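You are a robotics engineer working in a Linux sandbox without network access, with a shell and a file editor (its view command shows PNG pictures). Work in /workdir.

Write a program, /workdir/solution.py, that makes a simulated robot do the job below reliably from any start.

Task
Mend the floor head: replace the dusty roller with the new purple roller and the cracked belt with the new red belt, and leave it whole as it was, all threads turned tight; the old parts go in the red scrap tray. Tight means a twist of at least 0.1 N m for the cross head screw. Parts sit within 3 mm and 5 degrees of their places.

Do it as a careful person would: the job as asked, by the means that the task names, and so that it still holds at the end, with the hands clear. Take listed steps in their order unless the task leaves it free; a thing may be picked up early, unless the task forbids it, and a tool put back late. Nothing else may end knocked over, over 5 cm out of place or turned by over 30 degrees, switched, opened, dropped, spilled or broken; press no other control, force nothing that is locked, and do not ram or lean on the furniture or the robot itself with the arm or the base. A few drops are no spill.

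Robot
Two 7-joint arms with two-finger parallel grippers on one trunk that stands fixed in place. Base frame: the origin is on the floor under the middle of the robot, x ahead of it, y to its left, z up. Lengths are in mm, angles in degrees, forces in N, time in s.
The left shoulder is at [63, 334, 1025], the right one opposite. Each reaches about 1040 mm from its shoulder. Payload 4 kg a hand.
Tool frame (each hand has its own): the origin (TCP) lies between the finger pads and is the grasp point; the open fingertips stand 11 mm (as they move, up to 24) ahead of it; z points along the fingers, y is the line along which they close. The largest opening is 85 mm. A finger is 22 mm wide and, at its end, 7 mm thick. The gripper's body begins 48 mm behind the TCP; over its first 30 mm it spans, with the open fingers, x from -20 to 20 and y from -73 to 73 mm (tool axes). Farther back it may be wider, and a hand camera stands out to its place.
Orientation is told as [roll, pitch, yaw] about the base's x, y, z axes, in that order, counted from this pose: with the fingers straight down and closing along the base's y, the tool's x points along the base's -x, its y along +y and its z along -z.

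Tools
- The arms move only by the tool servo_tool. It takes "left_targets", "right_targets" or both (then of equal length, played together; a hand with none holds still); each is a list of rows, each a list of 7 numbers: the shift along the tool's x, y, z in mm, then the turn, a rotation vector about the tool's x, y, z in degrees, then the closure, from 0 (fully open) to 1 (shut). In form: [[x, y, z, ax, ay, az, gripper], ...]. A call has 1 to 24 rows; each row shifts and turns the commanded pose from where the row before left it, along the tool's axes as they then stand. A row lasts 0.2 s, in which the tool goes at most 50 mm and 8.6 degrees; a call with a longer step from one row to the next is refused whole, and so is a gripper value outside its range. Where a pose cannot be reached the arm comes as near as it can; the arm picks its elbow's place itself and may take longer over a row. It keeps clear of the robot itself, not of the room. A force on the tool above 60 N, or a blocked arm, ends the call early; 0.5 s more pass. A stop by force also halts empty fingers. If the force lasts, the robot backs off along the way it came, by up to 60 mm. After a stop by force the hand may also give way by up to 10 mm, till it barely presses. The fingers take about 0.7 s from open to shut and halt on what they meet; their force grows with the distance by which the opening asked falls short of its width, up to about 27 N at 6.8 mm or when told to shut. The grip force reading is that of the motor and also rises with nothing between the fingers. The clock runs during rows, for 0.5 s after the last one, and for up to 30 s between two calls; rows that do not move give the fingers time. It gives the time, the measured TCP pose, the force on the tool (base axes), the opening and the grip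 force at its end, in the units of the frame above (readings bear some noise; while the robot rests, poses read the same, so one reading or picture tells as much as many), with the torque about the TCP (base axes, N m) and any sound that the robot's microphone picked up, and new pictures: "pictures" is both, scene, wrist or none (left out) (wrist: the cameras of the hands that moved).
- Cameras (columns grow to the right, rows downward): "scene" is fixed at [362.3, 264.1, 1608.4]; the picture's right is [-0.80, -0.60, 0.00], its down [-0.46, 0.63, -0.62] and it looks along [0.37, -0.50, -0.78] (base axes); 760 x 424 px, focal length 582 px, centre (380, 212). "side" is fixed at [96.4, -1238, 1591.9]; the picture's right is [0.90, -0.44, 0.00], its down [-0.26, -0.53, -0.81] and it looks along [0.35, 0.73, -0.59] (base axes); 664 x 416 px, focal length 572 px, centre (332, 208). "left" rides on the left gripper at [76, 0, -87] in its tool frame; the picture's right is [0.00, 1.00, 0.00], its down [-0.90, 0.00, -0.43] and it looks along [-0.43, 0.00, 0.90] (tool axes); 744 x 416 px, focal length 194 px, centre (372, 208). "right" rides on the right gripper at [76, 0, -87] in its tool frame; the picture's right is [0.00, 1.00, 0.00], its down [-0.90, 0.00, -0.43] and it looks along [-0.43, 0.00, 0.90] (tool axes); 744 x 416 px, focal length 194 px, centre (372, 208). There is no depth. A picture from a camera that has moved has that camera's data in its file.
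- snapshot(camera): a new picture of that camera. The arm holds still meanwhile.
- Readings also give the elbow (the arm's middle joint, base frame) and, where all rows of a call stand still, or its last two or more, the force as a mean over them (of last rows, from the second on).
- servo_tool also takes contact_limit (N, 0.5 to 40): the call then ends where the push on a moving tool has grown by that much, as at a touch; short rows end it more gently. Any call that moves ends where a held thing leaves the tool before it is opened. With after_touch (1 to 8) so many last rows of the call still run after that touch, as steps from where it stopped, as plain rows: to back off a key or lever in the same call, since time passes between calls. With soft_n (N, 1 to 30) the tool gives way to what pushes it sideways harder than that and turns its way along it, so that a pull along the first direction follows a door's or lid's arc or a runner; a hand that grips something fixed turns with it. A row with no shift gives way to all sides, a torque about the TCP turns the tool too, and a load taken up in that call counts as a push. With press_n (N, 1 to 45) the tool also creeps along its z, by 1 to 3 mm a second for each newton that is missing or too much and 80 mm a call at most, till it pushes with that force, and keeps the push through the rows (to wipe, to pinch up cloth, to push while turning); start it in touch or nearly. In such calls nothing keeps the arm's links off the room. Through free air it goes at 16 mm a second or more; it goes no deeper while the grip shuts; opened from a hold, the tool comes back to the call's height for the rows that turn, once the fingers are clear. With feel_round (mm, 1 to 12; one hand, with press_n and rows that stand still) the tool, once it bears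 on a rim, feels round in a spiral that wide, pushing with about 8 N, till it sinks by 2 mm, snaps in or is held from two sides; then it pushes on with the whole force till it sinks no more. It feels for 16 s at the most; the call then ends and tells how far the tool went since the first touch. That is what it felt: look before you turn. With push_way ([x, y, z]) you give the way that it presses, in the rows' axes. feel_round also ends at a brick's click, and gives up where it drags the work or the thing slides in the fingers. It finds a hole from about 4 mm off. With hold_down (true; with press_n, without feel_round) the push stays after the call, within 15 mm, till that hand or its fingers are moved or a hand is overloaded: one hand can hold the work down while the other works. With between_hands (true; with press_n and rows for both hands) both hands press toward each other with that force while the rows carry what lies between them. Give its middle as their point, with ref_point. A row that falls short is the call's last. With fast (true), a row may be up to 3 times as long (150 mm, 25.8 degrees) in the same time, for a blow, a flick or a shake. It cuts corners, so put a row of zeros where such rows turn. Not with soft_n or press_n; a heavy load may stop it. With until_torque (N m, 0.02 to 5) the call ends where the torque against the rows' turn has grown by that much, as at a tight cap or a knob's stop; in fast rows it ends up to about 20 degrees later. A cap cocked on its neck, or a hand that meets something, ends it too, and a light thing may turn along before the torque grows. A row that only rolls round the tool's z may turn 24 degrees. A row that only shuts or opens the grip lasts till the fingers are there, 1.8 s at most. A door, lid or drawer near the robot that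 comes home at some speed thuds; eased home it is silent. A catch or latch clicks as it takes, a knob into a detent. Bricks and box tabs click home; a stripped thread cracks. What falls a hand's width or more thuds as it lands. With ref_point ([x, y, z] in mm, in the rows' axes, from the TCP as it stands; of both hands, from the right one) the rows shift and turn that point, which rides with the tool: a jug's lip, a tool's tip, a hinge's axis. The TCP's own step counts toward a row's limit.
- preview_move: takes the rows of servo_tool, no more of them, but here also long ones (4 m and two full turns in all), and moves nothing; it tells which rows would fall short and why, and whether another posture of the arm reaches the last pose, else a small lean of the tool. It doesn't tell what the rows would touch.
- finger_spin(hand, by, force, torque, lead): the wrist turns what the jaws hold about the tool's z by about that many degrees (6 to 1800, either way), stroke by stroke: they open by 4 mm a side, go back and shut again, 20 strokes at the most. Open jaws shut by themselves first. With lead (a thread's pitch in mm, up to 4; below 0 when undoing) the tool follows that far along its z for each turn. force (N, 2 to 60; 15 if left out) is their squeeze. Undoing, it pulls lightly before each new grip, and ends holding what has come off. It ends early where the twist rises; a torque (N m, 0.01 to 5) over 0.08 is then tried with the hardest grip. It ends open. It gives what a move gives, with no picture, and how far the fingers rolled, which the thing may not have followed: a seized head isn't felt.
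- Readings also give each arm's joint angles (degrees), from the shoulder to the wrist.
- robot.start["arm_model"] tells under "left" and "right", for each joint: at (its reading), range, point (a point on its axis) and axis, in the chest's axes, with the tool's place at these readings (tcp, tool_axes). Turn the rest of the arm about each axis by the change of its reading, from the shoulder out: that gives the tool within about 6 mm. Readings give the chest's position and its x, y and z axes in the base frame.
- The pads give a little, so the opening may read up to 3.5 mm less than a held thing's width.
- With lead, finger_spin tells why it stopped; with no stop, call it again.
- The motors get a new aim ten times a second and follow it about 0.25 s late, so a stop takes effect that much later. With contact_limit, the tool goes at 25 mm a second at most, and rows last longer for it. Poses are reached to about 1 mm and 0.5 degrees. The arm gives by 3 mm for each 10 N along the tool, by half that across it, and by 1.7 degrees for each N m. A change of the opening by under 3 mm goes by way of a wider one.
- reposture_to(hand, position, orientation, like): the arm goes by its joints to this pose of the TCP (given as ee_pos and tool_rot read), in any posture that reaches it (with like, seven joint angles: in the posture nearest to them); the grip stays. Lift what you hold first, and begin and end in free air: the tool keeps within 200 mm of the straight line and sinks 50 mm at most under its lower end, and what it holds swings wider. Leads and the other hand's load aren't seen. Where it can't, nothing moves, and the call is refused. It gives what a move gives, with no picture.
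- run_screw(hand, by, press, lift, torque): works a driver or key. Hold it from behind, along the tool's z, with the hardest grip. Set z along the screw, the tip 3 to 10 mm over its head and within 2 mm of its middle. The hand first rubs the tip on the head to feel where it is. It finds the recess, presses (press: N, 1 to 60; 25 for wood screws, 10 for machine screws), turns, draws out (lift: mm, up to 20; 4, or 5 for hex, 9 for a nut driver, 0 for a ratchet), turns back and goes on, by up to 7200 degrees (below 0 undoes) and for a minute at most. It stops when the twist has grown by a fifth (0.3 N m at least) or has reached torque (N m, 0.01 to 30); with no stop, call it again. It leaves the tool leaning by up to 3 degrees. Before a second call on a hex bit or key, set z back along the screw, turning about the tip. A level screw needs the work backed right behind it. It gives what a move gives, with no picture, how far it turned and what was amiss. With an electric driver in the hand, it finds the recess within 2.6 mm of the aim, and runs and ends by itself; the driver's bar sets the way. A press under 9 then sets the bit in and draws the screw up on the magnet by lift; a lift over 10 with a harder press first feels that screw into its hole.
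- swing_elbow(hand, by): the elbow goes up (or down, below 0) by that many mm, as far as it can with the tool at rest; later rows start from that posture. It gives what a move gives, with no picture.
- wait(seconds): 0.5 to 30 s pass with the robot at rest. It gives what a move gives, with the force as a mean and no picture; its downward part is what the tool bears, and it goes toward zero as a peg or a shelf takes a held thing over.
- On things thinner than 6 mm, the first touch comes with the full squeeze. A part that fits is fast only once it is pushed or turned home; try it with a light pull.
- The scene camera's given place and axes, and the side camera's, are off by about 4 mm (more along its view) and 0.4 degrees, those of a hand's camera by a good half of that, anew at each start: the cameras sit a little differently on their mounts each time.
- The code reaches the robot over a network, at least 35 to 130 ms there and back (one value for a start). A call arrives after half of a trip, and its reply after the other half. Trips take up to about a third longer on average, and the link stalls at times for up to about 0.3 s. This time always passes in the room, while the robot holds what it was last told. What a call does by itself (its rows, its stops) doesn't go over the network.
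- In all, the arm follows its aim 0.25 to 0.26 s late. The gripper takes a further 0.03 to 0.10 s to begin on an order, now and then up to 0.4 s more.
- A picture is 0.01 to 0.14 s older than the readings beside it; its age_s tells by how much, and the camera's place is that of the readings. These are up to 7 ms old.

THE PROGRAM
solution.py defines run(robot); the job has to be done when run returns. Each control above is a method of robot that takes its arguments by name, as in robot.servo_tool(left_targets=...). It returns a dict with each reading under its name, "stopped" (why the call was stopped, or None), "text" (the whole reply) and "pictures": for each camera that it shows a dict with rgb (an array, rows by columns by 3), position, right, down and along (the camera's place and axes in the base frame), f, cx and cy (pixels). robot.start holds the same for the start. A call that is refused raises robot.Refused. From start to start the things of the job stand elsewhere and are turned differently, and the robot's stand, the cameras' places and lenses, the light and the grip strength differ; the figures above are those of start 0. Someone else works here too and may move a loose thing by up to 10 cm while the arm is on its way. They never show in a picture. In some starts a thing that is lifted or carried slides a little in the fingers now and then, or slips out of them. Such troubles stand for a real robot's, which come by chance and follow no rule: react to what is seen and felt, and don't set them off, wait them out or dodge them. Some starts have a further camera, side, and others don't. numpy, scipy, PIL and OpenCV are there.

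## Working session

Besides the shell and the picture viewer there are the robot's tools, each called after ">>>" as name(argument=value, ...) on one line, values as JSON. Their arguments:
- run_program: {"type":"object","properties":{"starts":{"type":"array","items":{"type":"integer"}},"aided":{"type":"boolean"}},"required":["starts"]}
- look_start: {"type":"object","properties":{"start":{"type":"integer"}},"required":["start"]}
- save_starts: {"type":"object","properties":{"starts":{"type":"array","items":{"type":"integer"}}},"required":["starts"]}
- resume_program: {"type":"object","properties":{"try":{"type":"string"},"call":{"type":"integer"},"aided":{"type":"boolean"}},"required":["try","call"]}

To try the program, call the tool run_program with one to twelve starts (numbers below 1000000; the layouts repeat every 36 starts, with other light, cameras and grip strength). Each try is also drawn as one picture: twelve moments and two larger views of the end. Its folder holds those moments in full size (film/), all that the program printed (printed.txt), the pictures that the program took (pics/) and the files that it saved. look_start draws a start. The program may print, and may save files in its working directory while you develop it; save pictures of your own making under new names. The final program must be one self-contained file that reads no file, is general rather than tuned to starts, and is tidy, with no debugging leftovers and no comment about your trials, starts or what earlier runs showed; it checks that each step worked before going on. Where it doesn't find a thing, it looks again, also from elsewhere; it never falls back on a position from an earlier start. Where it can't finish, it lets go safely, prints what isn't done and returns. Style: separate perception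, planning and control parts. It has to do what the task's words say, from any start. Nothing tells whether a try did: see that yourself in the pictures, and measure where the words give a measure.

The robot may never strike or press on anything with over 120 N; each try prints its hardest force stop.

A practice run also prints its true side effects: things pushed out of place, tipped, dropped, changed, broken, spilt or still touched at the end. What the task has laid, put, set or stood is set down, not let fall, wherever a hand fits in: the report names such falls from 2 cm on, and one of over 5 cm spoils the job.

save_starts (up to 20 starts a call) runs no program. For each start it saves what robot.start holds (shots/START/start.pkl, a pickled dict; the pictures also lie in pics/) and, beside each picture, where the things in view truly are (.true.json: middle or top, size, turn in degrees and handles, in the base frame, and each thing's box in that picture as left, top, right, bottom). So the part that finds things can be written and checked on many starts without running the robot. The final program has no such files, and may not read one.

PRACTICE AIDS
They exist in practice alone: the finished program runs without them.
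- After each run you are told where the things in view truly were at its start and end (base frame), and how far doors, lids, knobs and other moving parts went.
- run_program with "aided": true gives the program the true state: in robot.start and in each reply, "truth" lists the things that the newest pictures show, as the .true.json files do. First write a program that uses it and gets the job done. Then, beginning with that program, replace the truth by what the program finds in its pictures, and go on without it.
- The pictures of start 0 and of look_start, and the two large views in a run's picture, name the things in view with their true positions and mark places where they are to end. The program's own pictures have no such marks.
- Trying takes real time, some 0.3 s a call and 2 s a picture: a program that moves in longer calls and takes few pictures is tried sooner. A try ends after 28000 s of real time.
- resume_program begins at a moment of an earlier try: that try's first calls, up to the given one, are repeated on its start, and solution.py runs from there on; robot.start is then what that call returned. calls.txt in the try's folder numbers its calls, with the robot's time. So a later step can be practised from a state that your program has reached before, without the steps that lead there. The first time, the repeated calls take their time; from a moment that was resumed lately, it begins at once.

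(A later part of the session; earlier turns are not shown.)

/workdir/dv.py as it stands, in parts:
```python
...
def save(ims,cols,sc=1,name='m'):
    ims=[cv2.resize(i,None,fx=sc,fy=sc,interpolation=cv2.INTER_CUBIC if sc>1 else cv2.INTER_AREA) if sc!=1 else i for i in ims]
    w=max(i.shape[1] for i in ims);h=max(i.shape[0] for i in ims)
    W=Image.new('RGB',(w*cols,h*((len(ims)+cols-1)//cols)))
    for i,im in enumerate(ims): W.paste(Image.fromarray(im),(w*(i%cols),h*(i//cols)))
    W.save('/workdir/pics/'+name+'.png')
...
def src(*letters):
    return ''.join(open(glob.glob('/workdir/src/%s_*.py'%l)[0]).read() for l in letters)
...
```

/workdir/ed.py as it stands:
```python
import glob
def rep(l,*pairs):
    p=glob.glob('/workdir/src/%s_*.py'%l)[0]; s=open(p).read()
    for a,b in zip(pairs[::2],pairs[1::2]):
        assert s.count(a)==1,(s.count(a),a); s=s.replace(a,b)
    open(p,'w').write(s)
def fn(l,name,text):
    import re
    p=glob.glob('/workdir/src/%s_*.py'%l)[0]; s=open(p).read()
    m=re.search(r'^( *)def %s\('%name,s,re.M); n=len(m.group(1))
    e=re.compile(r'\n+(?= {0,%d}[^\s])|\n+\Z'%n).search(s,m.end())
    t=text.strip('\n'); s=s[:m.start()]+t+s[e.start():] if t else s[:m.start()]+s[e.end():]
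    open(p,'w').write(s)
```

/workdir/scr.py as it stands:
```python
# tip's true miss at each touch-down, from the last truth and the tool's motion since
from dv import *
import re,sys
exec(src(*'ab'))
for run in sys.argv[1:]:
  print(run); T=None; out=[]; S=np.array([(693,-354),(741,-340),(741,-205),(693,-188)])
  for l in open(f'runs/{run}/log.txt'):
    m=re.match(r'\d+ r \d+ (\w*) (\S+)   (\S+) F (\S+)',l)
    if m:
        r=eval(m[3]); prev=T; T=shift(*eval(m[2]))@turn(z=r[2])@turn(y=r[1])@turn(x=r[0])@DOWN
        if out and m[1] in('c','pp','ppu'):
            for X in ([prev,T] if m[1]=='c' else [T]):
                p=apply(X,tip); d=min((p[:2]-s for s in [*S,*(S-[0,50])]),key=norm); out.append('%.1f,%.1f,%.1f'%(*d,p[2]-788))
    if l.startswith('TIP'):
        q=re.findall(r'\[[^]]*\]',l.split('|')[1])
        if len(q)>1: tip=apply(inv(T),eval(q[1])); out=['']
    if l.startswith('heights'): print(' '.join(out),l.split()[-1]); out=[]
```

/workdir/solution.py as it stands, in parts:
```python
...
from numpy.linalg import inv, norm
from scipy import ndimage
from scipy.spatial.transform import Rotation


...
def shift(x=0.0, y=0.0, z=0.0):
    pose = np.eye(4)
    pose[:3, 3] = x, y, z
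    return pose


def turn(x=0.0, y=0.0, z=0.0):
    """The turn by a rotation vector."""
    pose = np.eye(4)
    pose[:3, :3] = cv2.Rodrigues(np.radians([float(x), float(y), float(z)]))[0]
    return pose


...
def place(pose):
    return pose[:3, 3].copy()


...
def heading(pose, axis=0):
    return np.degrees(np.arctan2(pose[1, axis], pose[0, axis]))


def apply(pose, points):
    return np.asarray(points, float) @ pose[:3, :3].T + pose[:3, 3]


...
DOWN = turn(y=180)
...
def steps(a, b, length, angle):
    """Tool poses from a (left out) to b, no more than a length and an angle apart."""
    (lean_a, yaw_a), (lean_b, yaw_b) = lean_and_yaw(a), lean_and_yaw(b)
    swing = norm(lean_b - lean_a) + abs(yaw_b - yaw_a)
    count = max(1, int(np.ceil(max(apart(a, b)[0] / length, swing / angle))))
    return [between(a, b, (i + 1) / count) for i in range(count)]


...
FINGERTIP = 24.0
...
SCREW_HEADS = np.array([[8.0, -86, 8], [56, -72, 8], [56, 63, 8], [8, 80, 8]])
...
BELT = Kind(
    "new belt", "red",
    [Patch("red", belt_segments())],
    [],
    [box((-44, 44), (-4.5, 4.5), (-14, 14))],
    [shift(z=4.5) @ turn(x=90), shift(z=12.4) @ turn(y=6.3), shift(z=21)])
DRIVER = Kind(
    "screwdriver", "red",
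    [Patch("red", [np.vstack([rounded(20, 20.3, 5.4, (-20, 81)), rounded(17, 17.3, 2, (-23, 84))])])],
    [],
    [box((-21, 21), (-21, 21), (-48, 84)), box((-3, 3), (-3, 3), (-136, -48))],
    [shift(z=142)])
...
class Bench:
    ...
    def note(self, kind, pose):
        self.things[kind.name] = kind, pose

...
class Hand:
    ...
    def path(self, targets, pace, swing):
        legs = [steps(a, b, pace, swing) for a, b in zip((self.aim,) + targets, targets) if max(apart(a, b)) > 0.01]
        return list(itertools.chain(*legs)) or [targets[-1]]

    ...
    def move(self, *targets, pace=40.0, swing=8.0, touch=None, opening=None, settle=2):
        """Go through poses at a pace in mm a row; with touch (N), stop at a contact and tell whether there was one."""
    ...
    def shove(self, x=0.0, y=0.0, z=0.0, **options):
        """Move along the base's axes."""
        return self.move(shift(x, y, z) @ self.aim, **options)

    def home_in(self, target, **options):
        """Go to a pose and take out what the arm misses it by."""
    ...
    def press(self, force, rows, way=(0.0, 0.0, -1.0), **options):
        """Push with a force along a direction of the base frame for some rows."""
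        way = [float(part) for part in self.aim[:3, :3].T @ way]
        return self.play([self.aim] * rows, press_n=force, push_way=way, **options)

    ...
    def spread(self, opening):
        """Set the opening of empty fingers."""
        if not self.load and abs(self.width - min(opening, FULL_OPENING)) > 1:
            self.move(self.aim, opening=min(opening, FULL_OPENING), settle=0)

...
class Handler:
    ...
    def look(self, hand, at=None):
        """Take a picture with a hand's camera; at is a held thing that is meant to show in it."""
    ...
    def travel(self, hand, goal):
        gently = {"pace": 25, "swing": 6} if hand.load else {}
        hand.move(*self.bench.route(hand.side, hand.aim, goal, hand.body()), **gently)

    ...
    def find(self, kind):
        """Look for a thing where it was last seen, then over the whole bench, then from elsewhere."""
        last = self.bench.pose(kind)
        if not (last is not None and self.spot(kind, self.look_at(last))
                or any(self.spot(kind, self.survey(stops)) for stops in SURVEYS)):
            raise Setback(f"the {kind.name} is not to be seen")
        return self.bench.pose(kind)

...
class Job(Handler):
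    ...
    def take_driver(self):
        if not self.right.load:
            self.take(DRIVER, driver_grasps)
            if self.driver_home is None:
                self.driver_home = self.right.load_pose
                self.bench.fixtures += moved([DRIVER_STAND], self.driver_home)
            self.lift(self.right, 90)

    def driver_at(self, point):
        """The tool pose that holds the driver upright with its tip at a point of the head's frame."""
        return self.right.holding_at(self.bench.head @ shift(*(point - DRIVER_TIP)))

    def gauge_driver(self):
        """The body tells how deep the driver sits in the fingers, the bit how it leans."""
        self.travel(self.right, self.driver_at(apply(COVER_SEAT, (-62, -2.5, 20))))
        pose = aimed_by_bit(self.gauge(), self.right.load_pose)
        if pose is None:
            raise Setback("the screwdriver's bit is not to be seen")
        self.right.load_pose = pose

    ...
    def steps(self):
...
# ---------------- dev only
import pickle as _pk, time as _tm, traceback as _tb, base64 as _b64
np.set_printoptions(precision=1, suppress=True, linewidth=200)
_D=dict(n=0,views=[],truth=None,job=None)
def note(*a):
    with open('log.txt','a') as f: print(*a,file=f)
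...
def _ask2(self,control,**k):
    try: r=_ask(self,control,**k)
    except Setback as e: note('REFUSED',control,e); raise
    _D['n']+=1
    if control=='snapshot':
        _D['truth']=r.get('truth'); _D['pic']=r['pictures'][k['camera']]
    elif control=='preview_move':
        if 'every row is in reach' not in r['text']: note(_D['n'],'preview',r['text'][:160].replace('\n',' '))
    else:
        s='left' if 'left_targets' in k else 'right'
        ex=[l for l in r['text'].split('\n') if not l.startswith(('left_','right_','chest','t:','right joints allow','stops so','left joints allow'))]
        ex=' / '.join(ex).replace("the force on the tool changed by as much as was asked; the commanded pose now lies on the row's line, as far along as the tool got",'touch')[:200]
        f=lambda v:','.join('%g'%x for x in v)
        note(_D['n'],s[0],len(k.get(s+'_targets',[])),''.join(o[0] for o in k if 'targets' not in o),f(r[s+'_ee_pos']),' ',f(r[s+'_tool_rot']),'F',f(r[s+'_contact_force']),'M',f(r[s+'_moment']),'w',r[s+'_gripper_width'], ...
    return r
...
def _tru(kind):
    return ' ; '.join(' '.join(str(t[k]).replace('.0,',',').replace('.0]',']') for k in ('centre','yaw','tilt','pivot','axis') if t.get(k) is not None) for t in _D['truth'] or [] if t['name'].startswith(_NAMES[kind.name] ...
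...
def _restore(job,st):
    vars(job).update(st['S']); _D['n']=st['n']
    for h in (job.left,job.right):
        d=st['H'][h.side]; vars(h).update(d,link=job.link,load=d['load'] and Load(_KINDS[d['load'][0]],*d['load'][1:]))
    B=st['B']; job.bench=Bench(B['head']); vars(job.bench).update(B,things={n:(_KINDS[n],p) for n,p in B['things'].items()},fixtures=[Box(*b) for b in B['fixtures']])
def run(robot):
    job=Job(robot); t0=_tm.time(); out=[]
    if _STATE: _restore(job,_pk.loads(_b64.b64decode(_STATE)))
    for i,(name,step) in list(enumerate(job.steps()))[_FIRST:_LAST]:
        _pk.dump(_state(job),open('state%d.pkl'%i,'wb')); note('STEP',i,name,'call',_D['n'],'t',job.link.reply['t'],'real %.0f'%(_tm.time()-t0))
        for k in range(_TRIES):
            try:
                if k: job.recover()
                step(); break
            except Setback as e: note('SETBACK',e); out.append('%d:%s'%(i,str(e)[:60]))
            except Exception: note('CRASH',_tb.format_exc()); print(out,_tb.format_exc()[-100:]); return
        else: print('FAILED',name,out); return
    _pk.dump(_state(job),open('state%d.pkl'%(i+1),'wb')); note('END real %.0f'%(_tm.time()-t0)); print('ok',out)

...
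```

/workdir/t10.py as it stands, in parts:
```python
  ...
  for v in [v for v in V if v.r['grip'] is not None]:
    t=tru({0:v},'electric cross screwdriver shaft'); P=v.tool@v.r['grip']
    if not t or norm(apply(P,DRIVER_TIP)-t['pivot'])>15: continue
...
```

```bash
cd /workdir && python scr.py 032_start26 033_start9 033_start12 033_start13 034_start9 034_start10 034_start12 2>&1 | cut -c1-170; grep -n "feel_round\|soft_n" runs/0[0-2]*/solution.py 2>/dev/null | head; ls runs/010_start26 | head -20
```

```text
032_start26
033_start9
033_start12
033_start13
034_start9
 0.9,-1.9,5.2 0.8,-0.9,-1.1 2.9,-1.2,-2.5 3.6,-1.7,1.1 3.6,-1.7,1.1 True
 1.6,-0.6,5.4 2.6,-1.0,0.3 3.1,-1.6,0.4 2.1,-0.7,-1.2 False
 1.8,0.1,5.4 2.5,0.4,1.3 5.7,0.2,0.2 5.2,0.4,1.9 5.1,0.4,1.8 True
 1.3,-0.1,3.9 1.7,0.7,-0.9 3.7,-0.0,-3.1 4.4,-0.1,0.9 4.4,-0.0,0.9 True
 -1.0,-0.4,5.1 -0.3,0.1,-1.9 1.1,0.0,-2.7 0.8,-0.2,1.5 1.1,-0.4,1.5 True
034_start10
 2.3,-0.3,5.9 1.4,0.2,-0.6 0.8,-0.3,-1.9 1.4,-0.2,1.3 1.4,-0.2,1.3 True
 1.2,-1.3,5.6 2.0,-0.4,-0.6 4.3,-0.5,-2.5 4.0,-0.8,1.8 4.2,-0.9,1.8 True
 -0.4,-1.1,4.2 -0.7,0.1,-2.2 -0.3,-0.0,-0.8 0.4,-0.0,1.0 0.5,-0.1,1.1 True
 1.5,-0.3,5.3 0.5,-0.5,-1.6 0.7,-0.5,-2.3 0.9,-0.4,1.8 1.1,-0.4,1.8 True
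034_start12
 0.8,-0.9,4.7 0.9,0.1,0.3 3.9,1.0,-3.4 2.7,0.0,-3.4 False
 0.1,-0.5,5.7 -0.3,0.3,-1.5 2.3,0.3,-2.0 2.3,0.1,1.7 2.4,0.2,1.7 True
 2.1,-0.9,4.8 2.2,-0.8,-1.0 5.2,-2.8,-1.0 5.5,-2.7,-1.0 False
 0.9,-0.5,4.7 0.4,-0.5,-5.3 2.1,-4.2,-5.4 2.9,-4.8,-5.4 False
 -0.1,0.8,3.1 0.8,2.2,-1.5 2.0,-3.7,-5.7 3.2,-4.4,-5.9 False
 2.6,1.6,4.2 2.9,1.2,-0.8 6.5,-0.7,-3.6 6.3,-0.6,0.7 6.0,-0.6,0.7 True
 3.1,0.3,1.1 3.6,0.4,-0.6 2.3,5.6,-3.3 4.1,-4.0,-6.6 False
runs/012_start26/solution.py:79:    for i in range(4): A.rel([0,0,-8],step=2,soft_n=1,tag='dn')
runs/018_start26/solution.py:77:        press(A,4,3,(0,-1,0),feel_round=4,pictures='wrist'); A.show(str((pit,dx,dz))); tr(A.last,'red belt')
runs/021_start26/solution.py:79:        if mode=='soft': press(A,8,10,soft_n=1,pictures='wrist')
runs/021_start26/solution.py:80:        else: press(A,8,3,feel_round=4,pictures='wrist')
runs/022_start26/solution.py:76:    press(A,8,10,soft_n=1,pictures='wrist'); A.show('seat'); A.cp=A.p; A.cR=A.R
runs/023_start26/solution.py:76:    press(A,8,10,soft_n=1,pictures='wrist'); A.show('seat'); A.cp=A.p; A.cR=A.R
runs/025_start26/solution.py:83:    A.move([716,-270,800],step=2,contact_limit=3,settle=0,tag='dn'); press(A,8,6,soft_n=1); A.show('p'); A.cp=A.p; A.cR=A.R
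runs/026_start26/solution.py:78:    A.rel([0,0,-25],step=2,contact_limit=3,settle=0,tag='dn'); press(A,8,6,soft_n=1); A.show('p'); A.cp=A.p; A.cR=A.R
a0.json
a0.png
a1.json
a1.png
a2.json
a2.png
a3.json
a3.png
a4.json
a4.png
a5.json
a5.png
a6.json
a6.png
a7.json
a7.png
b0.json
b0.png
c0.json
c0.png
```

```bash
cd /workdir && sed -n 50,135p runs/034_start12/log.txt | grep -v VIEW | cut -c1-170 | sed 's/stopped in row//; s/(right hand)//'
```

```text
43 r 12 c 590.2,-389.6,761.9   0,-20.1,-7.6 F -0.3,-0.2,0.3 M 0.01,0.01,-0.02 w 0.1  5 : the held thing left the tool; the commanded pose is now
SETBACK the new belt slipped out of the fingers
44 r 0 s 590,-389.6,761.8   0,-20,-7.7 F 0.4,0.2,0.6 M 0.01,-0.03,0 w 0.1 
45 r 1  590.1,-389.6,761.8   0,-20,-7.7 F 0.4,-0.8,-0.3 M 0.01,0.01,-0.01 w 8.1 
46 r 13 c 573.4,-388.3,808.9   0,-20.1,-7.7 F 0.1,0.6,-0.3 M 0.02,-0.02,-0.02 w 8.1 
47 l 3  448.2,300.3,1049.7   -0.1,0,90.1 F 1,-0.8,-0.4 M -0.01,0.02,0.01 w 84.9 
48 r 9  789.3,-381.1,980.9   -4.3,-12.1,20.3 F -0.1,0.6,-0.1 M 0,0.03,-0.01 w 8.1 
49 r 1  789.3,-380.9,981.3   -4.3,-12.1,20.3 F 0,1,0.2 M 0,-0.03,0.02 w 85.4 
51 r 12  788.8,-488.9,928.9   -4.3,-12.2,20.3 F -0.8,-0.4,-0.5 M -0.01,0.02,0 w 85.4 
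SPOT screwdriver [ 828.5 -461.9  725.5] [ 0.  0. -0.] | T [829, -460, 879] -90.0 0 ; [828, -460, 775] [828, -460, 726] [0.01, 0, 1]
54 r 1  788.8,-489,929   -4.3,-12.2,20.3 F -0.4,-0.1,0 M -0.01,0.02,0.02 w 70.3 
55 r 10  762.2,-463.1,906.3   -0.1,-54.8,0.1 F -0.3,-0.3,0.7 M 0.03,-0.03,0.02 w 70.3 
56 r 2  761.9,-461.5,908.3   0,-54.8,0.1 F 1,0.1,-0.8 M -0.03,-0.01,0.03 w 70.3 
57 r 2  762,-462.1,907.8   0.3,-55.5,-0.2 F 0,-0.3,0.1 M 0.03,0,-0.01 w 70.3 
59 r 17 c 824,-462.2,865.4   0.3,-55.5,-0.2 F 0.6,-0.3,-0.7 M 0,0.03,0 w 70.3 
60 r 2  824.1,-462,865.9   0.3,-55.5,-0.2 F 0.2,-0.4,-0.5 M -0.01,0,-0.01 w 42.2 
61 r 24 c 824.7,-463,954.9   0.3,-55.5,-0.2 F -0.5,-0.2,-2.5 M 0.03,0.01,-0.01 w 42.0 
62 r 1 c 824.7,-462.7,954.5   0.3,-55.5,-0.2 F -0.1,0.1,-4 M 0.04,0.03,-0.03 w 42.0 
63 r 18  619.1,-148.3,938.6   0.3,-55.5,-0.1 F -0.1,-0.1,-3.2 M 0.01,0.02,0.01 w 42.0 
GAUGE screwdriver [ 623.4 -149.4  797.6] [0.  0.  0.1] d [-0.  -1.2 -0.6] [0. 0. 0.] 0.76 93 | T [624, -148, 951] -90.0 1 ; [624, -147, 847] [624, -147, 798] [0, -0.01, 1
TIP [ 622.8 -146.3  798.1] [0.6 0.3 0.1] | T  [624, -147, 847] [624, -147, 798] [0, -0.01, 1]
65 r 11  689.2,-355.5,932.2   -0.4,-56,0.2 F -0.4,0,-2.8 M -0.01,0.04,0 w 42.0 
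66 r 2  689.1,-353.7,933.8   -1.1,-55.7,0.8 F 0.2,0.4,-3.7 M 0,0,0 w 42.0 
67 r 2  687.9,-355.3,933.3   -0.4,-55.9,0.7 F 0.2,-0.5,-2.5 M -0.04,0.02,-0.03 w 42.0 
68 r 7 c 687.8,-354.4,928.9   -0.3,-56,0.7 F 0.4,0.2,-2.1 M 0.01,-0.03,-0.04 w 42.0  5 : touch
69 r 6 pp 688.8,-354.7,925   0.6,-56.8,-0.1 F 0.9,2.5,5.8 M 0.12,-0.21,-0.02 w 42.0 
70 r 20 pp 688.4,-355.7,925.1   0.6,-56.5,0 F 0.6,1.2,5.1 M 0.24,-0.12,0.01 w 42.0 
heights [-3.3 -3.3] False
71 r 6  688.4,-355.4,943.7   -0.4,-56,0.7 F 0.5,-0.3,-3.1 M 0.01,-0.01,0.01 w 42.0 
72 r 11  618.9,-146.8,941.8   -1,-55.7,0.8 F -0.2,-0.6,-3.8 M 0.05,-0.02,0.01 w 42.0 
GAUGE screwdriver [ 623.1 -148.5  799.6] [-0.1  0.  -0.1] d [-0.  -0.2 -1.2] [-0. -0.  0.] 0.76 93 | T [623, -147, 953] -90.0 2 ; [627, -147, 850] [629, -147, 801] [-0.04
TIP [ 630.6 -147.   800.3] [-0.2 -3.1 -0.1] | T  [627, -147, 850] [629, -147, 801] [-0.04, 0, 1]
74 r 11  690.1,-354.6,935.5   -0.4,-52.4,0.3 F 0.3,0.5,-2.7 M -0.04,0.01,0.02 w 42.0 
75 r 2  691,-354.5,935   -0.5,-52.4,0.3 F 0.3,0.5,-2.7 M -0.01,0.02,0.02 w 42.0 
76 r 2  690.1,-354.3,934.8   -0.9,-52.8,0.6 F -0.1,0.4,-2.9 M 0,0.03,0.02 w 42.0 
77 r 7 c 689.7,-353.5,927.6   -0.9,-52.8,0.7 F -0.2,0.8,-3.9 M -0.01,0.06,0.02 w 42.0  5 : touch
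78 r 6 pp 691.1,-354.1,927.1   -0.5,-53.3,0.3 F -0.2,0.2,8.2 M 0.07,0.11,-0.04 w 42.0 
79 r 20 pp 690.6,-354.3,930.8   -0.5,-53.5,0.3 F 0.8,0.4,7.1 M 0.04,-0.01,0.02 w 42.0 
80 r 4 pp 690.7,-354.3,930.8   -0.5,-53.5,0.4 F -0.1,-0.2,6.4 M 0.05,-0.06,-0.01 w 42.0 
heights [-2.8  1.   1. ] True
81 r 6  690.2,-352.7,948.3   -0.9,-52.8,0.7 F -0.1,0.3,-3.3 M 0,-0.01,0 w 42.0 
82 r 11  617.2,-147.5,941.7   -0.7,-52.8,0.7 F 0.3,0,-3.3 M 0.03,0.04,0.02 w 42.0 
GAUGE screwdriver [ 621.7 -149.1  800.2] [-0.1 -0.2  0.1] d [-0. -0.  1.] [-0.  0.  0.] 0.76 97 | T [622, -147, 953] -90.0 1 ; [620, -148, 849] [619, -148, 800] [0.02, 0,
TIP [ 617.3 -147.7  800.8] [-0.2  1.6  0.1] | T  [620, -148, 849] [619, -148, 800] [0.02, 0, 1]
84 r 12  735.6,-342.4,933.4   -0.7,-54.4,0.7 F 0.2,-0.1,-3.7 M -0.01,0.01,0 w 42.0 
85 r 2  737.7,-339.7,933.7   0.1,-54.6,0 F -0.3,0.5,-3.9 M -0.04,0.01,0 w 42.0 
86 r 2  737.6,-340.4,934.4   -0.7,-54.3,0.6 F 0.4,0,-4.1 M -0.01,0.03,0 w 42.0 
87 r 7 c 737.7,-340.3,928.6   -0.7,-54.3,0.6 F -0.3,0.4,-2.5 M 0.01,0,0.01 w 42.0  5 : touch
88 r 6 pp 738.7,-341.6,928.5   -1.2,-55.1,1 F 1.3,-2.1,5.8 M -0.28,-0.14,0.01 w 42.0 
89 r 20 pp 738.8,-341.4,928.5   -1.3,-55.2,1.1 F 1.5,-1.7,6.5 M -0.27,-0.19,-0.02 w 42.0 
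heights [-0.2 -0.2] False
90 r 6  737.2,-341.1,944.1   -0.7,-54.3,0.6 F -0.7,0.3,-3.2 M 0.03,0.04,0.02 w 42.0 
91 r 12  617.6,-146.4,940.8   0,-54.5,0.1 F -0.5,0,-3.5 M 0,0.03,0.02 w 42.0 
GAUGE screwdriver [ 621.9 -147.1  800.2] [ 0.2 -0.1  0. ] d [-0.   0.2  0.8] [ 0.  0. -0.] 0.75 93 | T [623, -146, 953] -90.0 3 ; [618, -147, 849] [616, -147, 800] [0.05,
TIP [ 615.1 -146.6  800.9] [-0.3  2.8  0. ] | T  [618, -147, 849] [616, -147, 800] [0.05, 0.01, 1]
93 r 12  739.7,-338.9,930.4   0.6,-57.3,-0.3 F 0,0.2,-2.9 M 0.03,0.02,0 w 42.0 
94 r 2  738.7,-340.8,933.3   0.6,-57.3,-0.3 F -0.6,-0.1,-2.1 M 0,0.04,-0.01 w 42.0 
95 r 2  736.6,-340.7,933.4   0.6,-57.3,-0.3 F 0.3,0.4,-2.8 M 0.02,0.04,0.04 w 42.0 
96 r 7 c 736.1,-340.7,923.4   0.6,-57.3,-0.3 F 0.5,0.4,-3.3 M 0.03,0.04,0.02 w 42.0  7 : touch
97 r 6 pp 736.6,-343.2,923.3   -0.3,-57.8,0.3 F -0.6,-1.7,5.9 M -0.29,-0.06,0.01 w 42.0 
98 r 20 pp 736.9,-343.7,923.2   -0.4,-58,0.3 F 0.8,-2.4,7 M -0.35,-0.04,0 w 42.0 
heights [-4.5 -4.6] False
99 r 6  735,-341,940.3   0.6,-57.3,-0.3 F 0.5,0.1,-2.3 M 0.02,0.01,-0.01 w 42.0 
100 r 12  620.8,-145.8,940.7   0.7,-57.3,-0.8 F -0.1,0.2,-3.6 M 0.02,0.05,0.02 w 42.0 
GAUGE screwdriver [ 625.1 -147.5  801.4] [ 0.1  0.  -0.3] d [-0.  -0.7  1.1] [0. 0. 0.] 0.64 74 | T [627, -146, 954] -90.0 4 ; [619, -145, 850] [616, -145, 801] [0.08, 0,
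TIP [ 614.1 -145.   802.4] [ 0.4  4.6 -0.3] | T  [619, -145, 850] [616, -145, 801] [0.08, 0, 1]
102 r 12  734.4,-340.1,930.7   -0.1,-62.1,0 F -1,0.5,-3.1 M 0.05,0.07,-0.02 w 42.0 
103 r 2  734.8,-340,932.3   -0.1,-62.2,0 F -0.4,-0.4,-3.8 M -0.03,0,0.03 w 42.0 
104 r 2  735,-339.6,930.8   0.5,-61.7,-0.5 F 0.4,1.3,-3.1 M 0.01,0.04,0 w 42.0 
105 r 7 c 735.9,-338.2,926.2   0.5,-61.7,-0.5 F 0.6,-0.9,-3.4 M -0.01,0.05,0.02 w 42.0  4 : touch
106 r 6 pp 736.6,-342.5,921.9   -0.9,-61.9,0.9 F 0,-1.6,7.3 M -0.31,0.15,0 w 42.0 
107 r 20 pp 737,-342.6,921.7   -1.5,-62.2,1.3 F 0.7,-2.9,7.8 M -0.24,-0.18,0.05 w 42.0 
heights [-4.4 -4.6] False
108 r 6  736,-339.3,938.6   0,-61.6,0.3 F 0.1,0.5,-3 M -0.04,0.01,-0.04 w 42.0 
109 r 12  619.3,-145.2,939.9   -0.3,-61.9,0.2 F 0.2,-0.2,-3.4 M -0.01,0.01,0.03 w 42.0 
GAUGE screwdriver [ 623.8 -147.1  802.5] [-0.1  0.  -0.1] d [-0.   0.2  1.5] [-0. -0. -0.] 0.63 69 | T [626, -145, 955] -90.0 4 ; [619, -146, 851] [615, -146, 802] [0.07,
TIP [ 613.2 -145.6  803.4] [-0.2  4.5 -0.1] | T  [619, -146, 851] [615, -146, 802] [0.07, 0.01, 1]
```

```bash
cd /workdir && sed -n 37,50p runs/034_start12/log.txt | grep -v VIEW | cut -c1-170; for r in 033_start9 033_start12; do echo $r; grep -A16 "STEP 1" runs/$r/log.txt | grep -v VIEW | cut -c1-170; done; ls runs/033_start9 | grep -v png; ls runs/033_start9/film
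```

```text
30 r 9  675.2,-423.6,865.7   -0.8,-2.8,20.1 F 0.1,-0.3,0.2 M -0.02,0,0.03 w 85.1 
32 r 5  673.4,-314.3,867.5   -1.1,-2.8,20 F -0.3,-0.4,-0.7 M 0.01,0.06,0.02 w 85.1 
SPOT new belt [ 629.6 -395.5  726.9] [  7.8 124.7 121. ] | T [629, -394, 724] -94.0 90
35 r 1  673.2,-314.5,867.1   -1,-2.7,20 F 0.1,-0.3,-0.1 M -0.01,-0.02,0.01 w 30.5 
36 r 8  568.8,-385.7,814.9   0,-20.1,-7.7 F 0.1,0.9,-0.4 M 0.01,-0.02,0.01 w 30.5 
37 r 2  568.4,-386.8,814.7   0,-20,-8.2 F -0.4,1,-0.1 M 0.02,-0.04,0.04 w 30.5 
38 r 2  567.9,-388,814.7   0,-20,-7.7 F 0.1,-0.5,-0.3 M 0,-0.02,0.04 w 30.5 
40 r 18 c 591.3,-390.9,747.4   0,-20,-7.7 F -0.1,-0.7,1.2 M -0.03,0.01,0.02 w 30.5 stopped in row 17 (right hand): touch
41 r 1  591.2,-390.8,748.7   0,-20,-7.7 F 0.3,-0.5,0 M -0.02,-0.01,-0.01 w 30.5 
42 r 2  591.5,-390.5,750   0.1,-20.1,-7.7 F -0.2,1.6,2.4 M 0.04,-0.02,-0.02 w 19.1 
43 r 12 c 590.2,-389.6,761.9   0,-20.1,-7.6 F -0.3,-0.2,0.3 M 0.01,0.01,-0.02 w 0.1 stopped in row 5 (right hand): the held thing left the tool; the commanded pose is now
033_start9
STEP 1 b call 29 t 71.2 real 123
30 r 13  801.1,-392.7,981.9   -4.4,-12.2,20.5 F 0.3,-0.3,0.1 M -0.01,-0.02,0 w 85.2 
32 r 8  800.8,-281,879.7   -4.4,-12.2,20.4 F -0.5,-0.1,-0.1 M 0.01,0,0 w 85.2 
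SPOT new belt [ 841.6 -362.8  726.6] [52.3 90.9 90.9] | T [842, -364, 724] -87.0 90
35 r 19  807.6,-304.5,810.5   -0.2,19.8,120.2 F -0.7,0.3,-0.1 M -0.03,-0.01,0.03 w 85.2 
37 r 3  813,-309.7,798.6   -0.2,20,120.2 F 3.1,1,7.6 M -0.09,0.19,-0.05 w 27.8 
38 r 2  813.7,-310.7,797   -0.3,20.5,120 F 3.5,1.1,12.4 M -0.14,0.17,0.02 w 27.8 
39 r 2  810.4,-314.9,791.4   0.2,20.2,120.2 F 3.1,-3.1,11.7 M -0.12,0.13,0.06 w 30.7 
40 r 14 c 811.5,-314.6,791.8   0.1,20.2,120.1 F 3.1,1.6,0.4 M 0.01,-0.01,0.04 w 30.0 stopped in row 1 (right hand): touch
41 r 3  811.6,-314.4,792.9   0.1,20.3,120.2 F 3,0.9,2.2 M 0,-0.04,0.01 w 29.8 
SETBACK something is in the way of the new belt
033_start12
STEP 1 b call 29 t 72.1 real 125
30 r 11  674.5,-423.4,866   -1.1,-2.9,20.1 F 0,0,0.6 M 0.04,0,-0.04 w 85.1 
32 r 7  674.1,-315.3,865.8   -1.1,-2.9,20.1 F 0.1,-1.1,-0.2 M 0.02,0.02,-0.01 w 85.1 
SPOT new belt [ 629.7 -395.2  725.8] [  7.5 124.7 120.9] | T [629, -394, 724] -94.0 90
35 r 24  576.3,-385.4,811.1   1.5,10.8,172.4 F -0.3,-0.5,0.2 M 0.03,0.02,-0.03 w 85.1 
36 r 1  576.3,-385.4,811   1.5,10.8,172.4 F -0.4,-0.4,0.2 M 0.01,0.03,0.02 w 85.1 
38 r 3  580.4,-386.9,790.4   1.7,11.1,172.5 F -0.2,-0.8,0.2 M 0.03,-0.03,-0.01 w 28.5 
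39 r 2  580.3,-386.6,791.7   1.5,10.7,172.4 F 0.6,0.5,0.9 M 0,-0.01,0 w 28.5 
40 r 2  580.7,-385.7,791.4   2.2,10.9,172.6 F -0.1,-0.9,0.5 M -0.03,-0.05,-0.04 w 28.5 
41 r 14 c 588.5,-389.3,747.4   2.2,10.9,172.6 F 0,0.3,0.3 M -0.02,0,0.02 w 28.5 
42 r 2  588.6,-389.3,747.7   2.2,11,172.6 F 1,0.1,0.8 M -0.02,-0.01,-0.04 w 19.6 
43 r 12 c 588.2,-388.3,786.6   2.2,10.9,172.6 F 0.3,0.1,-0.1 M 0,-0.04,-0.02 w 0.0 stopped in row 12 (right hand): the held thing left the tool; the commanded pose is now
SETBACK the new belt slipped out of the fingers
calls.txt
film
log.txt
pics
printed.txt
solution.py
state0.pkl
state1.pkl
views.pkl
00_0s.png
01_6s.png
02_11s.png
03_26s.png
04_33s.png
05_43s.png
06_51s.png
07_60s.png
08_70s.png
09_82s.png
10_87s.png
11_87s.png
```

```bash
cd /workdir && python - <<'E'
from ed import *
rep('a',"from scipy import ndimage\n","from scipy import ndimage\nfrom scipy.spatial import cKDTree\n")
rep('x',"""    if _STATE: _restore(job,_pk.loads(_b64.b64decode(_STATE)))
    for i,(name,step) in list(enumerate(job.steps()))[_FIRST:_LAST]:""","""    _FIRST,_LAST,hook=0,_END,_HOOK
    if robot.start['t']>0:
        _,_FIRST,_LAST,hook,st=min(_STATES,key=lambda s:abs(s[0]-robot.start['t'])); _restore(job,_pk.loads(_zl.decompress(_b64.b64decode(st))))
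    S=job.steps()
    if hook: S=globals()[hook](job,S) or []
    i=_FIRST
    for i,(name,step) in list(enumerate(S))[_FIRST:_LAST]:""","base64 as _b64","base64 as _b64, zlib as _zl",
"""ex=' / '.join(ex).replace(""","""ex=' / '.join(ex).replace('stopped in row','row').replace(' (right hand)','').replace(""")
E
cat > mk.py <<'E'
import sys,base64,pickle,glob,re,zlib,os
from dv import src
# mk.py last[:hook] tries [run:first:last[:hook]]...
a=(sys.argv[1]+':').split(':'); tries=int(sys.argv[2]); S=[]
for x in sys.argv[3:]:
    r,first,last,hook=(x+':').split(':')[:4]; d=glob.glob(f'runs/{r}')[0] if glob.glob(f'runs/{r}') else glob.glob(f'runs/{r}*')[0]; b=open(f'{d}/state{first}.pkl','rb').read(); n=pickle.loads(b)['n']
    t=float([l for l in open(d+'/calls.txt') if l.split()[0]==str(n)][0].split()[1])
    S.append((t,int(first),int(last),hook,base64.b64encode(zlib.compress(b)).decode())); print('resume',d[5:],'call',n,'t',t)
open('solution.py','w').write(src(*'abcdefx')+(open('h.py').read() if os.path.exists('h.py') else '')+f'\n_STATES={S!r}\n_END={a[0]};_HOOK={a[1]!r};_TRIES={tries}\n')
compile(open('solution.py').read(),'s','exec')
E
cat > h.py <<'E'
def belt(job,S):
    h=job.right
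    for along,pitch,opening in ((-30,0,0),(-30,20,0),(-8,0,0),(-8,0,23),(10,0,19.5)):
        pose=job.find(BELT); level=shift(*place(pose)[:2],job.bench.table)@turn(z=heading(pose))
        T=level@shift(along,0,11*np.sin(np.radians(abs(pitch)))-3)@turn(y=pitch)@turn(z=180)@DOWN@shift(z=-FINGERTIP)
        h.spread(40); job.travel(h,T@shift(z=-40)); h.home_in(h.aim); h.move(T,pace=4,touch=2); h.move(h.aim@shift(z=-1),settle=0)
        note('TEST',along,pitch,opening)
        h.move(h.aim,opening=opening); h.shove(z=12,pace=3)
        for k in range(2):
            job.look(h); note(_tru(BELT)); h.move(h.aim,settle=15)
        job.look(h); note(_tru(BELT))
        h.shove(z=-11,pace=3); h.spread(40); h.shove(z=40)
def screw(job,S):
    h=job.right; job.take_driver()
    def tr(tag):
        job.look(h,DRIVER); t=[t for t in _D['truth'] if t['name'].endswith('driver shaft')]
        if t: note('TR',tag,apply(inv(h.pose),t[0]['pivot']),t[0]['pivot'],t[0]['axis'])
    tr('lifted')
    for point in SCREW_HEADS:
        job.gauge_driver(); tr('gauge')
        job.travel(h,job.driver_at(point+(0,0,5))); tr('travel'); h.home_in(h.aim); tr('home')
        h.shove(z=-14,pace=2,touch=2,settle=0); tr('touch'); h.press(4,4); tr('p4'); h.press(10,4); tr('p10'); h.press(10,20); tr('run'); h.shove(z=24,pace=6); tr('up')
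E
python mk.py 14 1 034_start12:1:1:belt 034_start10:1:1:screw
```

```text
resume 034_start12 call 29 t 67.8
resume 034_start10 call 29 t 67.3
```

>>> resume_program(try="034_start12", call=29, aided=true)

```text
start 12: the program crashed; ended at 76 s after 6 calls; force stops 1, the hardest at 60 N; side effects: fh sole is still touched; picture: runs/035_start12/film.png
truly, at the start (base frame, mm): purple roller middle [552.0, -248.0, 743.0], turned -90.0 degrees; red belt middle [629.0, -394.0, 724.0], turned -94.0 degrees; yellow belt cover middle [685.0, -146.0, 767.0], turned -90.0 degrees; grey sole plate middle [685.0, -263.0, 786.0], turned -90.0 degrees; cross head screw middle [693.0, -188.0, 781.0], turned -90.0 degrees; cross head screw middle [741.0, -205.0, 781.0], turned -90.0 degrees; dusty roller middle [647.0, -253.0, 760.0], turned -90.0 degrees; scrap top [658.0, -570.0, 724.0], turned -90.0 degrees; red scrap tray middle [658.0, -570.0, 732.0], turned -90.0 degrees; electric cross screwdriver middle [829.0, -460.0, 879.0], turned -90.0 degrees; yellow bristle strip middle [610.0, -725.0, 785.0], turned -90.0 degrees; green bristle strip middle [660.0, -725.0, 785.0], turned -90.0 degrees; green bristle strip middle [710.0, -725.0, 785.0], turned -90.0 degrees
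truly, at the end (base frame, mm): purple roller middle [552.0, -248.0, 743.0], turned -90.0 degrees; red belt middle [629.0, -394.0, 724.0], turned -94.0 degrees; yellow belt cover middle [685.0, -146.0, 767.0], turned -90.0 degrees; grey sole plate middle [685.0, -263.0, 786.0], turned -90.0 degrees; cross head screw middle [693.0, -188.0, 781.0], turned -90.0 degrees; cross head screw middle [741.0, -205.0, 781.0], turned -90.0 degrees; dusty roller middle [647.0, -253.0, 760.0], turned -90.0 degrees; scrap top [658.0, -570.0, 724.0], turned -90.0 degrees; red scrap tray middle [658.0, -570.0, 732.0], turned -90.0 degrees; electric cross screwdriver middle [829.0, -460.0, 879.0], turned -90.0 degrees; green bristle strip middle [660.0, -725.0, 785.0], turned -90.0 degrees; yellow bristle strip middle [610.0, -725.0, 785.0], turned -90.0 degrees; green bristle strip middle [710.0, -725.0, 785.0], turned -90.0 degrees; yellow bristle strip middle [760.0, -725.0, 785.0], turned -90.0 degrees; blue mailer right inner wall middle [560.0, 381.0, 721.0], turned to 0.0 degrees (shut 90.0, open 0.0); leaflet middle [919.0, -139.0, 868.0], turned -90.0 degrees
truly, parts that move: blue mailer right inner wall turns from 90 (shut) to 0 (open) degrees: 0 at the start, 0 to 0 on the way, 0 at the end; blue mailer right wall top turns from 90 (shut) to 0 (open) degrees: 0 at the start, 0 to 0 on the way, 0 at the end; blue mailer right front ear turns from 90 (shut) to 0 (open) degrees: -0 at the start, -0 to -0 on the way, -0 at the end; blue mailer right outer wall turns from 90 (shut) to 0 (open) degrees: -0 at the start, -0 to -0 on the way, -0 at the end; blue mailer right back ear turns from 90 (shut) to 0 (open) degrees: 0 at the start, 0 to 0 on the way, 0 at the end; way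 bar (green end pushed in: it drives in; red: o slides from -5 (shut) to 5 (open) mm: -5 at the start, -5 to -5 on the way, -5 at the end; electric cross screwdriver shaft turns from 0 (shut) to 360 (open) degrees: 0 at the start, 0 to 0 on the way, 0 at the end
Traceback (most recent call last):
  File "solution.py", line 1400, in run
    if hook: S=globals()[hook](job,S) or []
               ~~~~~~~~~~~~~~~^^^^^^^
  File "solution.py", line 1417, in belt
    h.spread(40); job.travel(h,T@shift(z=-40)); h.home_in(h.aim); h.move(T,pace=4,touch=2); h.move(h.aim@shift(z=-1),settle=0)
                  ~~~~~~~~~~^^^^^^^^^^^^^^^^^^
  File "solution.py", line 886, in travel
    hand.move(*self.bench.route(hand.side, hand.aim, goal, hand.body()), **gently)
    ~~~~~~~~~^^^^^^^^^^^^^^^^^^^^^^^^^^^^^^^^^^^^^^^^^^^^^^^^^^^^^^^^^^^^^^^^^^^^^
  File "solution.py", line 811, in move
    return any(self.play(poses[i:i + 24], **options) for i in range(0, len(poses), 24))
  File "solution.py", line 811, in <genexpr>
    return any(self.play(poses[i:i + 24], **options) for i in range(0, len(poses), 24))
               ~~~~~~~~~^^^^^^^^^^^^^^^^^^^^^^^^^^^^
  File "solution.py", line 801, in play
    raise Setback(f"the {self.side} arm was stopped ({reply['stopped']})")
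<run_path>.Setback: the right arm was stopped (stopped in row 6 (right hand): the force on the tool passed its limit at 60 N (the readings are from after the stop); the commanded pose is now the measured one)
```

>>> resume_program(try="034_start10", call=29, aided=true)

```text
start 10: the program ran to its end; ended at 174 s after 87 calls; force stops 0; side effects: fh driver power is still touched; picture: runs/036_start10/film.png
truly, at the start (base frame, mm): purple roller middle [674.0, -68.0, 738.0], turned 6.0 degrees; red belt middle [584.0, -435.0, 741.0], turned -90.0 degrees; yellow belt cover middle [685.0, -146.0, 767.0], turned -90.0 degrees; grey sole plate middle [685.0, -263.0, 786.0], turned -90.0 degrees; dusty roller middle [647.0, -253.0, 760.0], turned -90.0 degrees; scrap top [658.0, -570.0, 724.0], turned -90.0 degrees; electric cross screwdriver middle [829.0, -460.0, 879.0], turned -90.0 degrees; way bar (green end pushed in: it drives in; red: o middle [834.0, -460.0, 828.0], slid to -5.0 (shut -5.0, open 5.0); red scrap tray middle [658.0, -570.0, 732.0], turned -90.0 degrees; address label middle [713.0, 250.0, 795.0], turned -90.0 degrees; electric cross screwdriver shaft middle [828.0, -460.0, 775.0], turned to 0.0 degrees (shut 0.0, open 360.0); yellow bristle strip middle [610.0, -725.0, 785.0], turned -90.0 degrees; green bristle strip middle [660.0, -725.0, 785.0], turned -90.0 degrees; green bristle strip middle [710.0, -725.0, 785.0], turned -90.0 degrees; label feeder middle [761.0, 250.0, 757.0], turned -90.0 degrees
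truly, at the end (base frame, mm): purple roller middle [674.0, -68.0, 738.0], turned 6.0 degrees; red belt middle [584.0, -435.0, 741.0], turned -90.0 degrees; yellow belt cover middle [685.0, -146.0, 767.0], turned -90.0 degrees; grey sole plate middle [685.0, -263.0, 786.0], turned -90.0 degrees; cross head screw middle [693.0, -188.0, 786.0], turned -125.0 degrees; cross head screw middle [692.0, -354.0, 786.0], turned 177.0 degrees; cross head screw middle [741.0, -205.0, 786.0], turned 14.0 degrees; cross head screw middle [741.0, -341.0, 786.0], turned -96.0 degrees; dusty roller middle [647.0, -253.0, 760.0], turned -90.0 degrees; scrap top [658.0, -570.0, 724.0], turned -90.0 degrees; electric cross screwdriver middle [694.0, -186.0, 961.0], turned -91.0 degrees; way bar (green end pushed in: it drives in; red: o middle [699.0, -187.0, 911.0], slid to -5.0 (shut -5.0, open 5.0); electric cross screwdriver shaft middle [693.0, -187.0, 857.0], turned to 9416.2 degrees (shut 0.0, open 360.0); leaflet middle [933.0, -155.0, 868.0], turned -90.0 degrees; blue mailer right inner wall middle [560.0, 381.0, 721.0], turned to 0.0 degrees (shut 90.0, open 0.0); blue mailer right wall top middle [560.0, 415.0, 721.0], turned to 0.0 degrees (shut 90.0, open 0.0)
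truly, parts that move: way bar (green end pushed in: it drives in; red: o slides from -5 (shut) to 5 (open) mm: -5 at the start, -5 to -5 on the way, -5 at the end; electric cross screwdriver shaft turns from 0 (shut) to 360 (open) degrees: 0 at the start, 0 to 9416.2 on the way, 9416.2 at the end; blue mailer right inner wall turns from 90 (shut) to 0 (open) degrees: 0 at the start, 0 to 0 on the way, 0 at the end; blue mailer right wall top turns from 90 (shut) to 0 (open) degrees: 0 at the start, 0 to 0 on the way, 0 at the end; blue mailer right front ear turns from 90 (shut) to 0 (open) degrees: -0 at the start, -0 to -0 on the way, -0 at the end; blue mailer right outer wall turns from 90 (shut) to 0 (open) degrees: -0 at the start, -0 to -0 on the way, -0 at the end; blue mailer right back ear turns from 90 (shut) to 0 (open) degrees: 0 at the start, 0 to 0 on the way, 0 at the end; blue mailer front wall turns from 90 (shut) to 0 (open) degrees: 0 at the start, 0 to 0 on the way, 0 at the end
ok []
```

```bash
cd /workdir; ls -ld --time-style=full-iso runs/03[56]*/{solution.py,log.txt,v000.png}; grep -A12 TEST runs/035*/log.txt | grep -v VIEW | sed -E 's/ M \S+//' | cut -c1-110; grep -E "^TR|TIP" runs/036*/log.txt | cut -c1-100
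```

```text
-rw-r--r-- 1 agent agent    573 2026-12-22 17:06:35.283176943 +0000 runs/035_start12/log.txt
-rw-r--r-- 1 agent agent 204138 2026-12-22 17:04:41.519064242 +0000 runs/035_start12/solution.py
-rw-r--r-- 1 agent agent 453139 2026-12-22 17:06:25.380146474 +0000 runs/035_start12/v000.png
-rw-r--r-- 1 agent agent   8016 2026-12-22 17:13:53.330568794 +0000 runs/036_start10/log.txt
-rw-r--r-- 1 agent agent 204138 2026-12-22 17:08:08.952526881 +0000 runs/036_start10/solution.py
-rw-r--r-- 1 agent agent 467256 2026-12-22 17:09:46.636156095 +0000 runs/036_start10/v000.png
TR lifted [113.1   0.7  83.6] [829.0, -462.0, 815.0] [0.01, 0.0, 1.0]
TIP [ 624.1 -145.4  799.5] [0.2 0.3 0. ] | T  [625, -146, 849] [625, -146, 800] [0, 0, 1]
TR gauge [112.7   0.3  82.9] [625.0, -146.0, 800.0] [0.0, 0.0, 1.0]
TR travel [112.8   0.6  83.6] [695.0, -356.0, 793.0] [0.0, 0.0, 1.0]
TR home [113.6   1.   83.4] [694.0, -355.0, 792.0] [0.0, 0.0, 1.0]
TR touch [111.3   0.2  83.3] [694.0, -355.0, 787.0] [0.0, 0.01, 1.0]
TR p4 [113.3   1.1  82.9] [693.0, -354.0, 785.0] [0.0, 0.0, 1.0]
TR p10 [112.8   0.8  82.7] [693.0, -354.0, 786.0] [0.0, 0.0, 1.0]
TR run [113.8   0.7  82.9] [693.0, -354.0, 789.0] [0.0, 0.0, 1.0]
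TR up [113.    1.   82.8] [694.0, -354.0, 809.0] [0.0, 0.01, 1.0]
TIP [ 622.4 -144.9  800.4] [0.2 0.1 0. ] | T  [623, -145, 850] [624, -145, 801] [0, 0, 1]
TR gauge [112.8   0.7  83.1] [624.0, -145.0, 801.0] [0.0, 0.0, 1.0]
TR travel [114.6   0.7  80.9] [738.0, -339.0, 792.0] [0.02, 0.0, 1.0]
TR home [114.3   0.1  80.5] [740.0, -341.0, 793.0] [0.01, 0.0, 1.0]
TR touch [114.4   0.7  80.6] [741.0, -340.0, 785.0] [0.01, 0.0, 1.0]
TR p4 [114.4   0.6  80.7] [741.0, -340.0, 785.0] [0.01, 0.0, 1.0]
TR p10 [114.7   0.9  80.4] [741.0, -340.0, 786.0] [0.01, 0.0, 1.0]
TR run [115.   -0.1  80.5] [741.0, -341.0, 789.0] [0.01, 0.0, 1.0]
TR up [114.7   0.8  80.8] [741.0, -341.0, 808.0] [0.01, 0.0, 1.0]
TIP [ 616.  -147.4  798.9] [-0.4  1.4  0. ] | T  [619, -147, 848] [618, -147, 799] [0.02, 0.01, 1]
TR gauge [114.6   0.7  80.9] [618.0, -147.0, 799.0] [0.02, 0.01, 1.0]
TR travel [114.8   0.8  80.9] [743.0, -204.0, 791.0] [0.0, 0.0, 1.0]
TR home [114.6   0.8  80.2] [742.0, -205.0, 794.0] [-0.01, 0.0, 1.0]
TR touch [115.1   0.2  80.6] [742.0, -205.0, 787.0] [-0.01, 0.0, 1.0]
TR p4 [114.8   0.9  80.2] [741.0, -205.0, 786.0] [0.0, 0.0, 1.0]
TR p10 [115.1   0.6  80.5] [741.0, -205.0, 785.0] [-0.01, 0.0, 1.0]
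TR run [115.2   0.3  80.2] [741.0, -205.0, 789.0] [-0.01, 0.0, 1.0]
TR up [114.9   0.8  79.9] [742.0, -204.0, 809.0] [-0.01, 0.0, 1.0]
TIP [ 624.3 -148.5  799.9] [-0.1 -0.4  0.4] | T  [624, -148, 850] [624, -149, 801] [0, 0, 1]
TR gauge [114.6  -0.   79.9] [624.0, -149.0, 801.0] [0.0, 0.0, 1.0]
TR travel [114.9  -0.3  80.5] [692.0, -190.0, 794.0] [0.01, 0.0, 1.0]
TR home [114.8  -0.4  80.6] [694.0, -189.0, 793.0] [0.0, 0.01, 1.0]
TR touch [114.9   0.5  80.1] [693.0, -188.0, 786.0] [0.0, 0.01, 1.0]
TR p4 [114.7   0.6  80.2] [693.0, -188.0, 786.0] [0.0, 0.01, 1.0]
TR p10 [114.9   0.5  80. ] [693.0, -188.0, 785.0] [0.0, 0.01, 1.0]
TR run [115.5   0.1  80. ] [693.0, -188.0, 789.0] [0.0, 0.01, 1.0]
TR up [115.5   0.4  80.1] [693.0, -187.0, 808.0] [0.0, 0.01, 1.0]
```

```bash
cd /workdir && python - <<'E'
from dv import *
ims=[cv2.imread('runs/036_start10/v%03d.png'%i)[...,::-1][:,250:500] for i in (4,7,16,25)]
save([np.ascontiguousarray(i) for i in ims],4,1.6)
E
```

```text
(no output)
```

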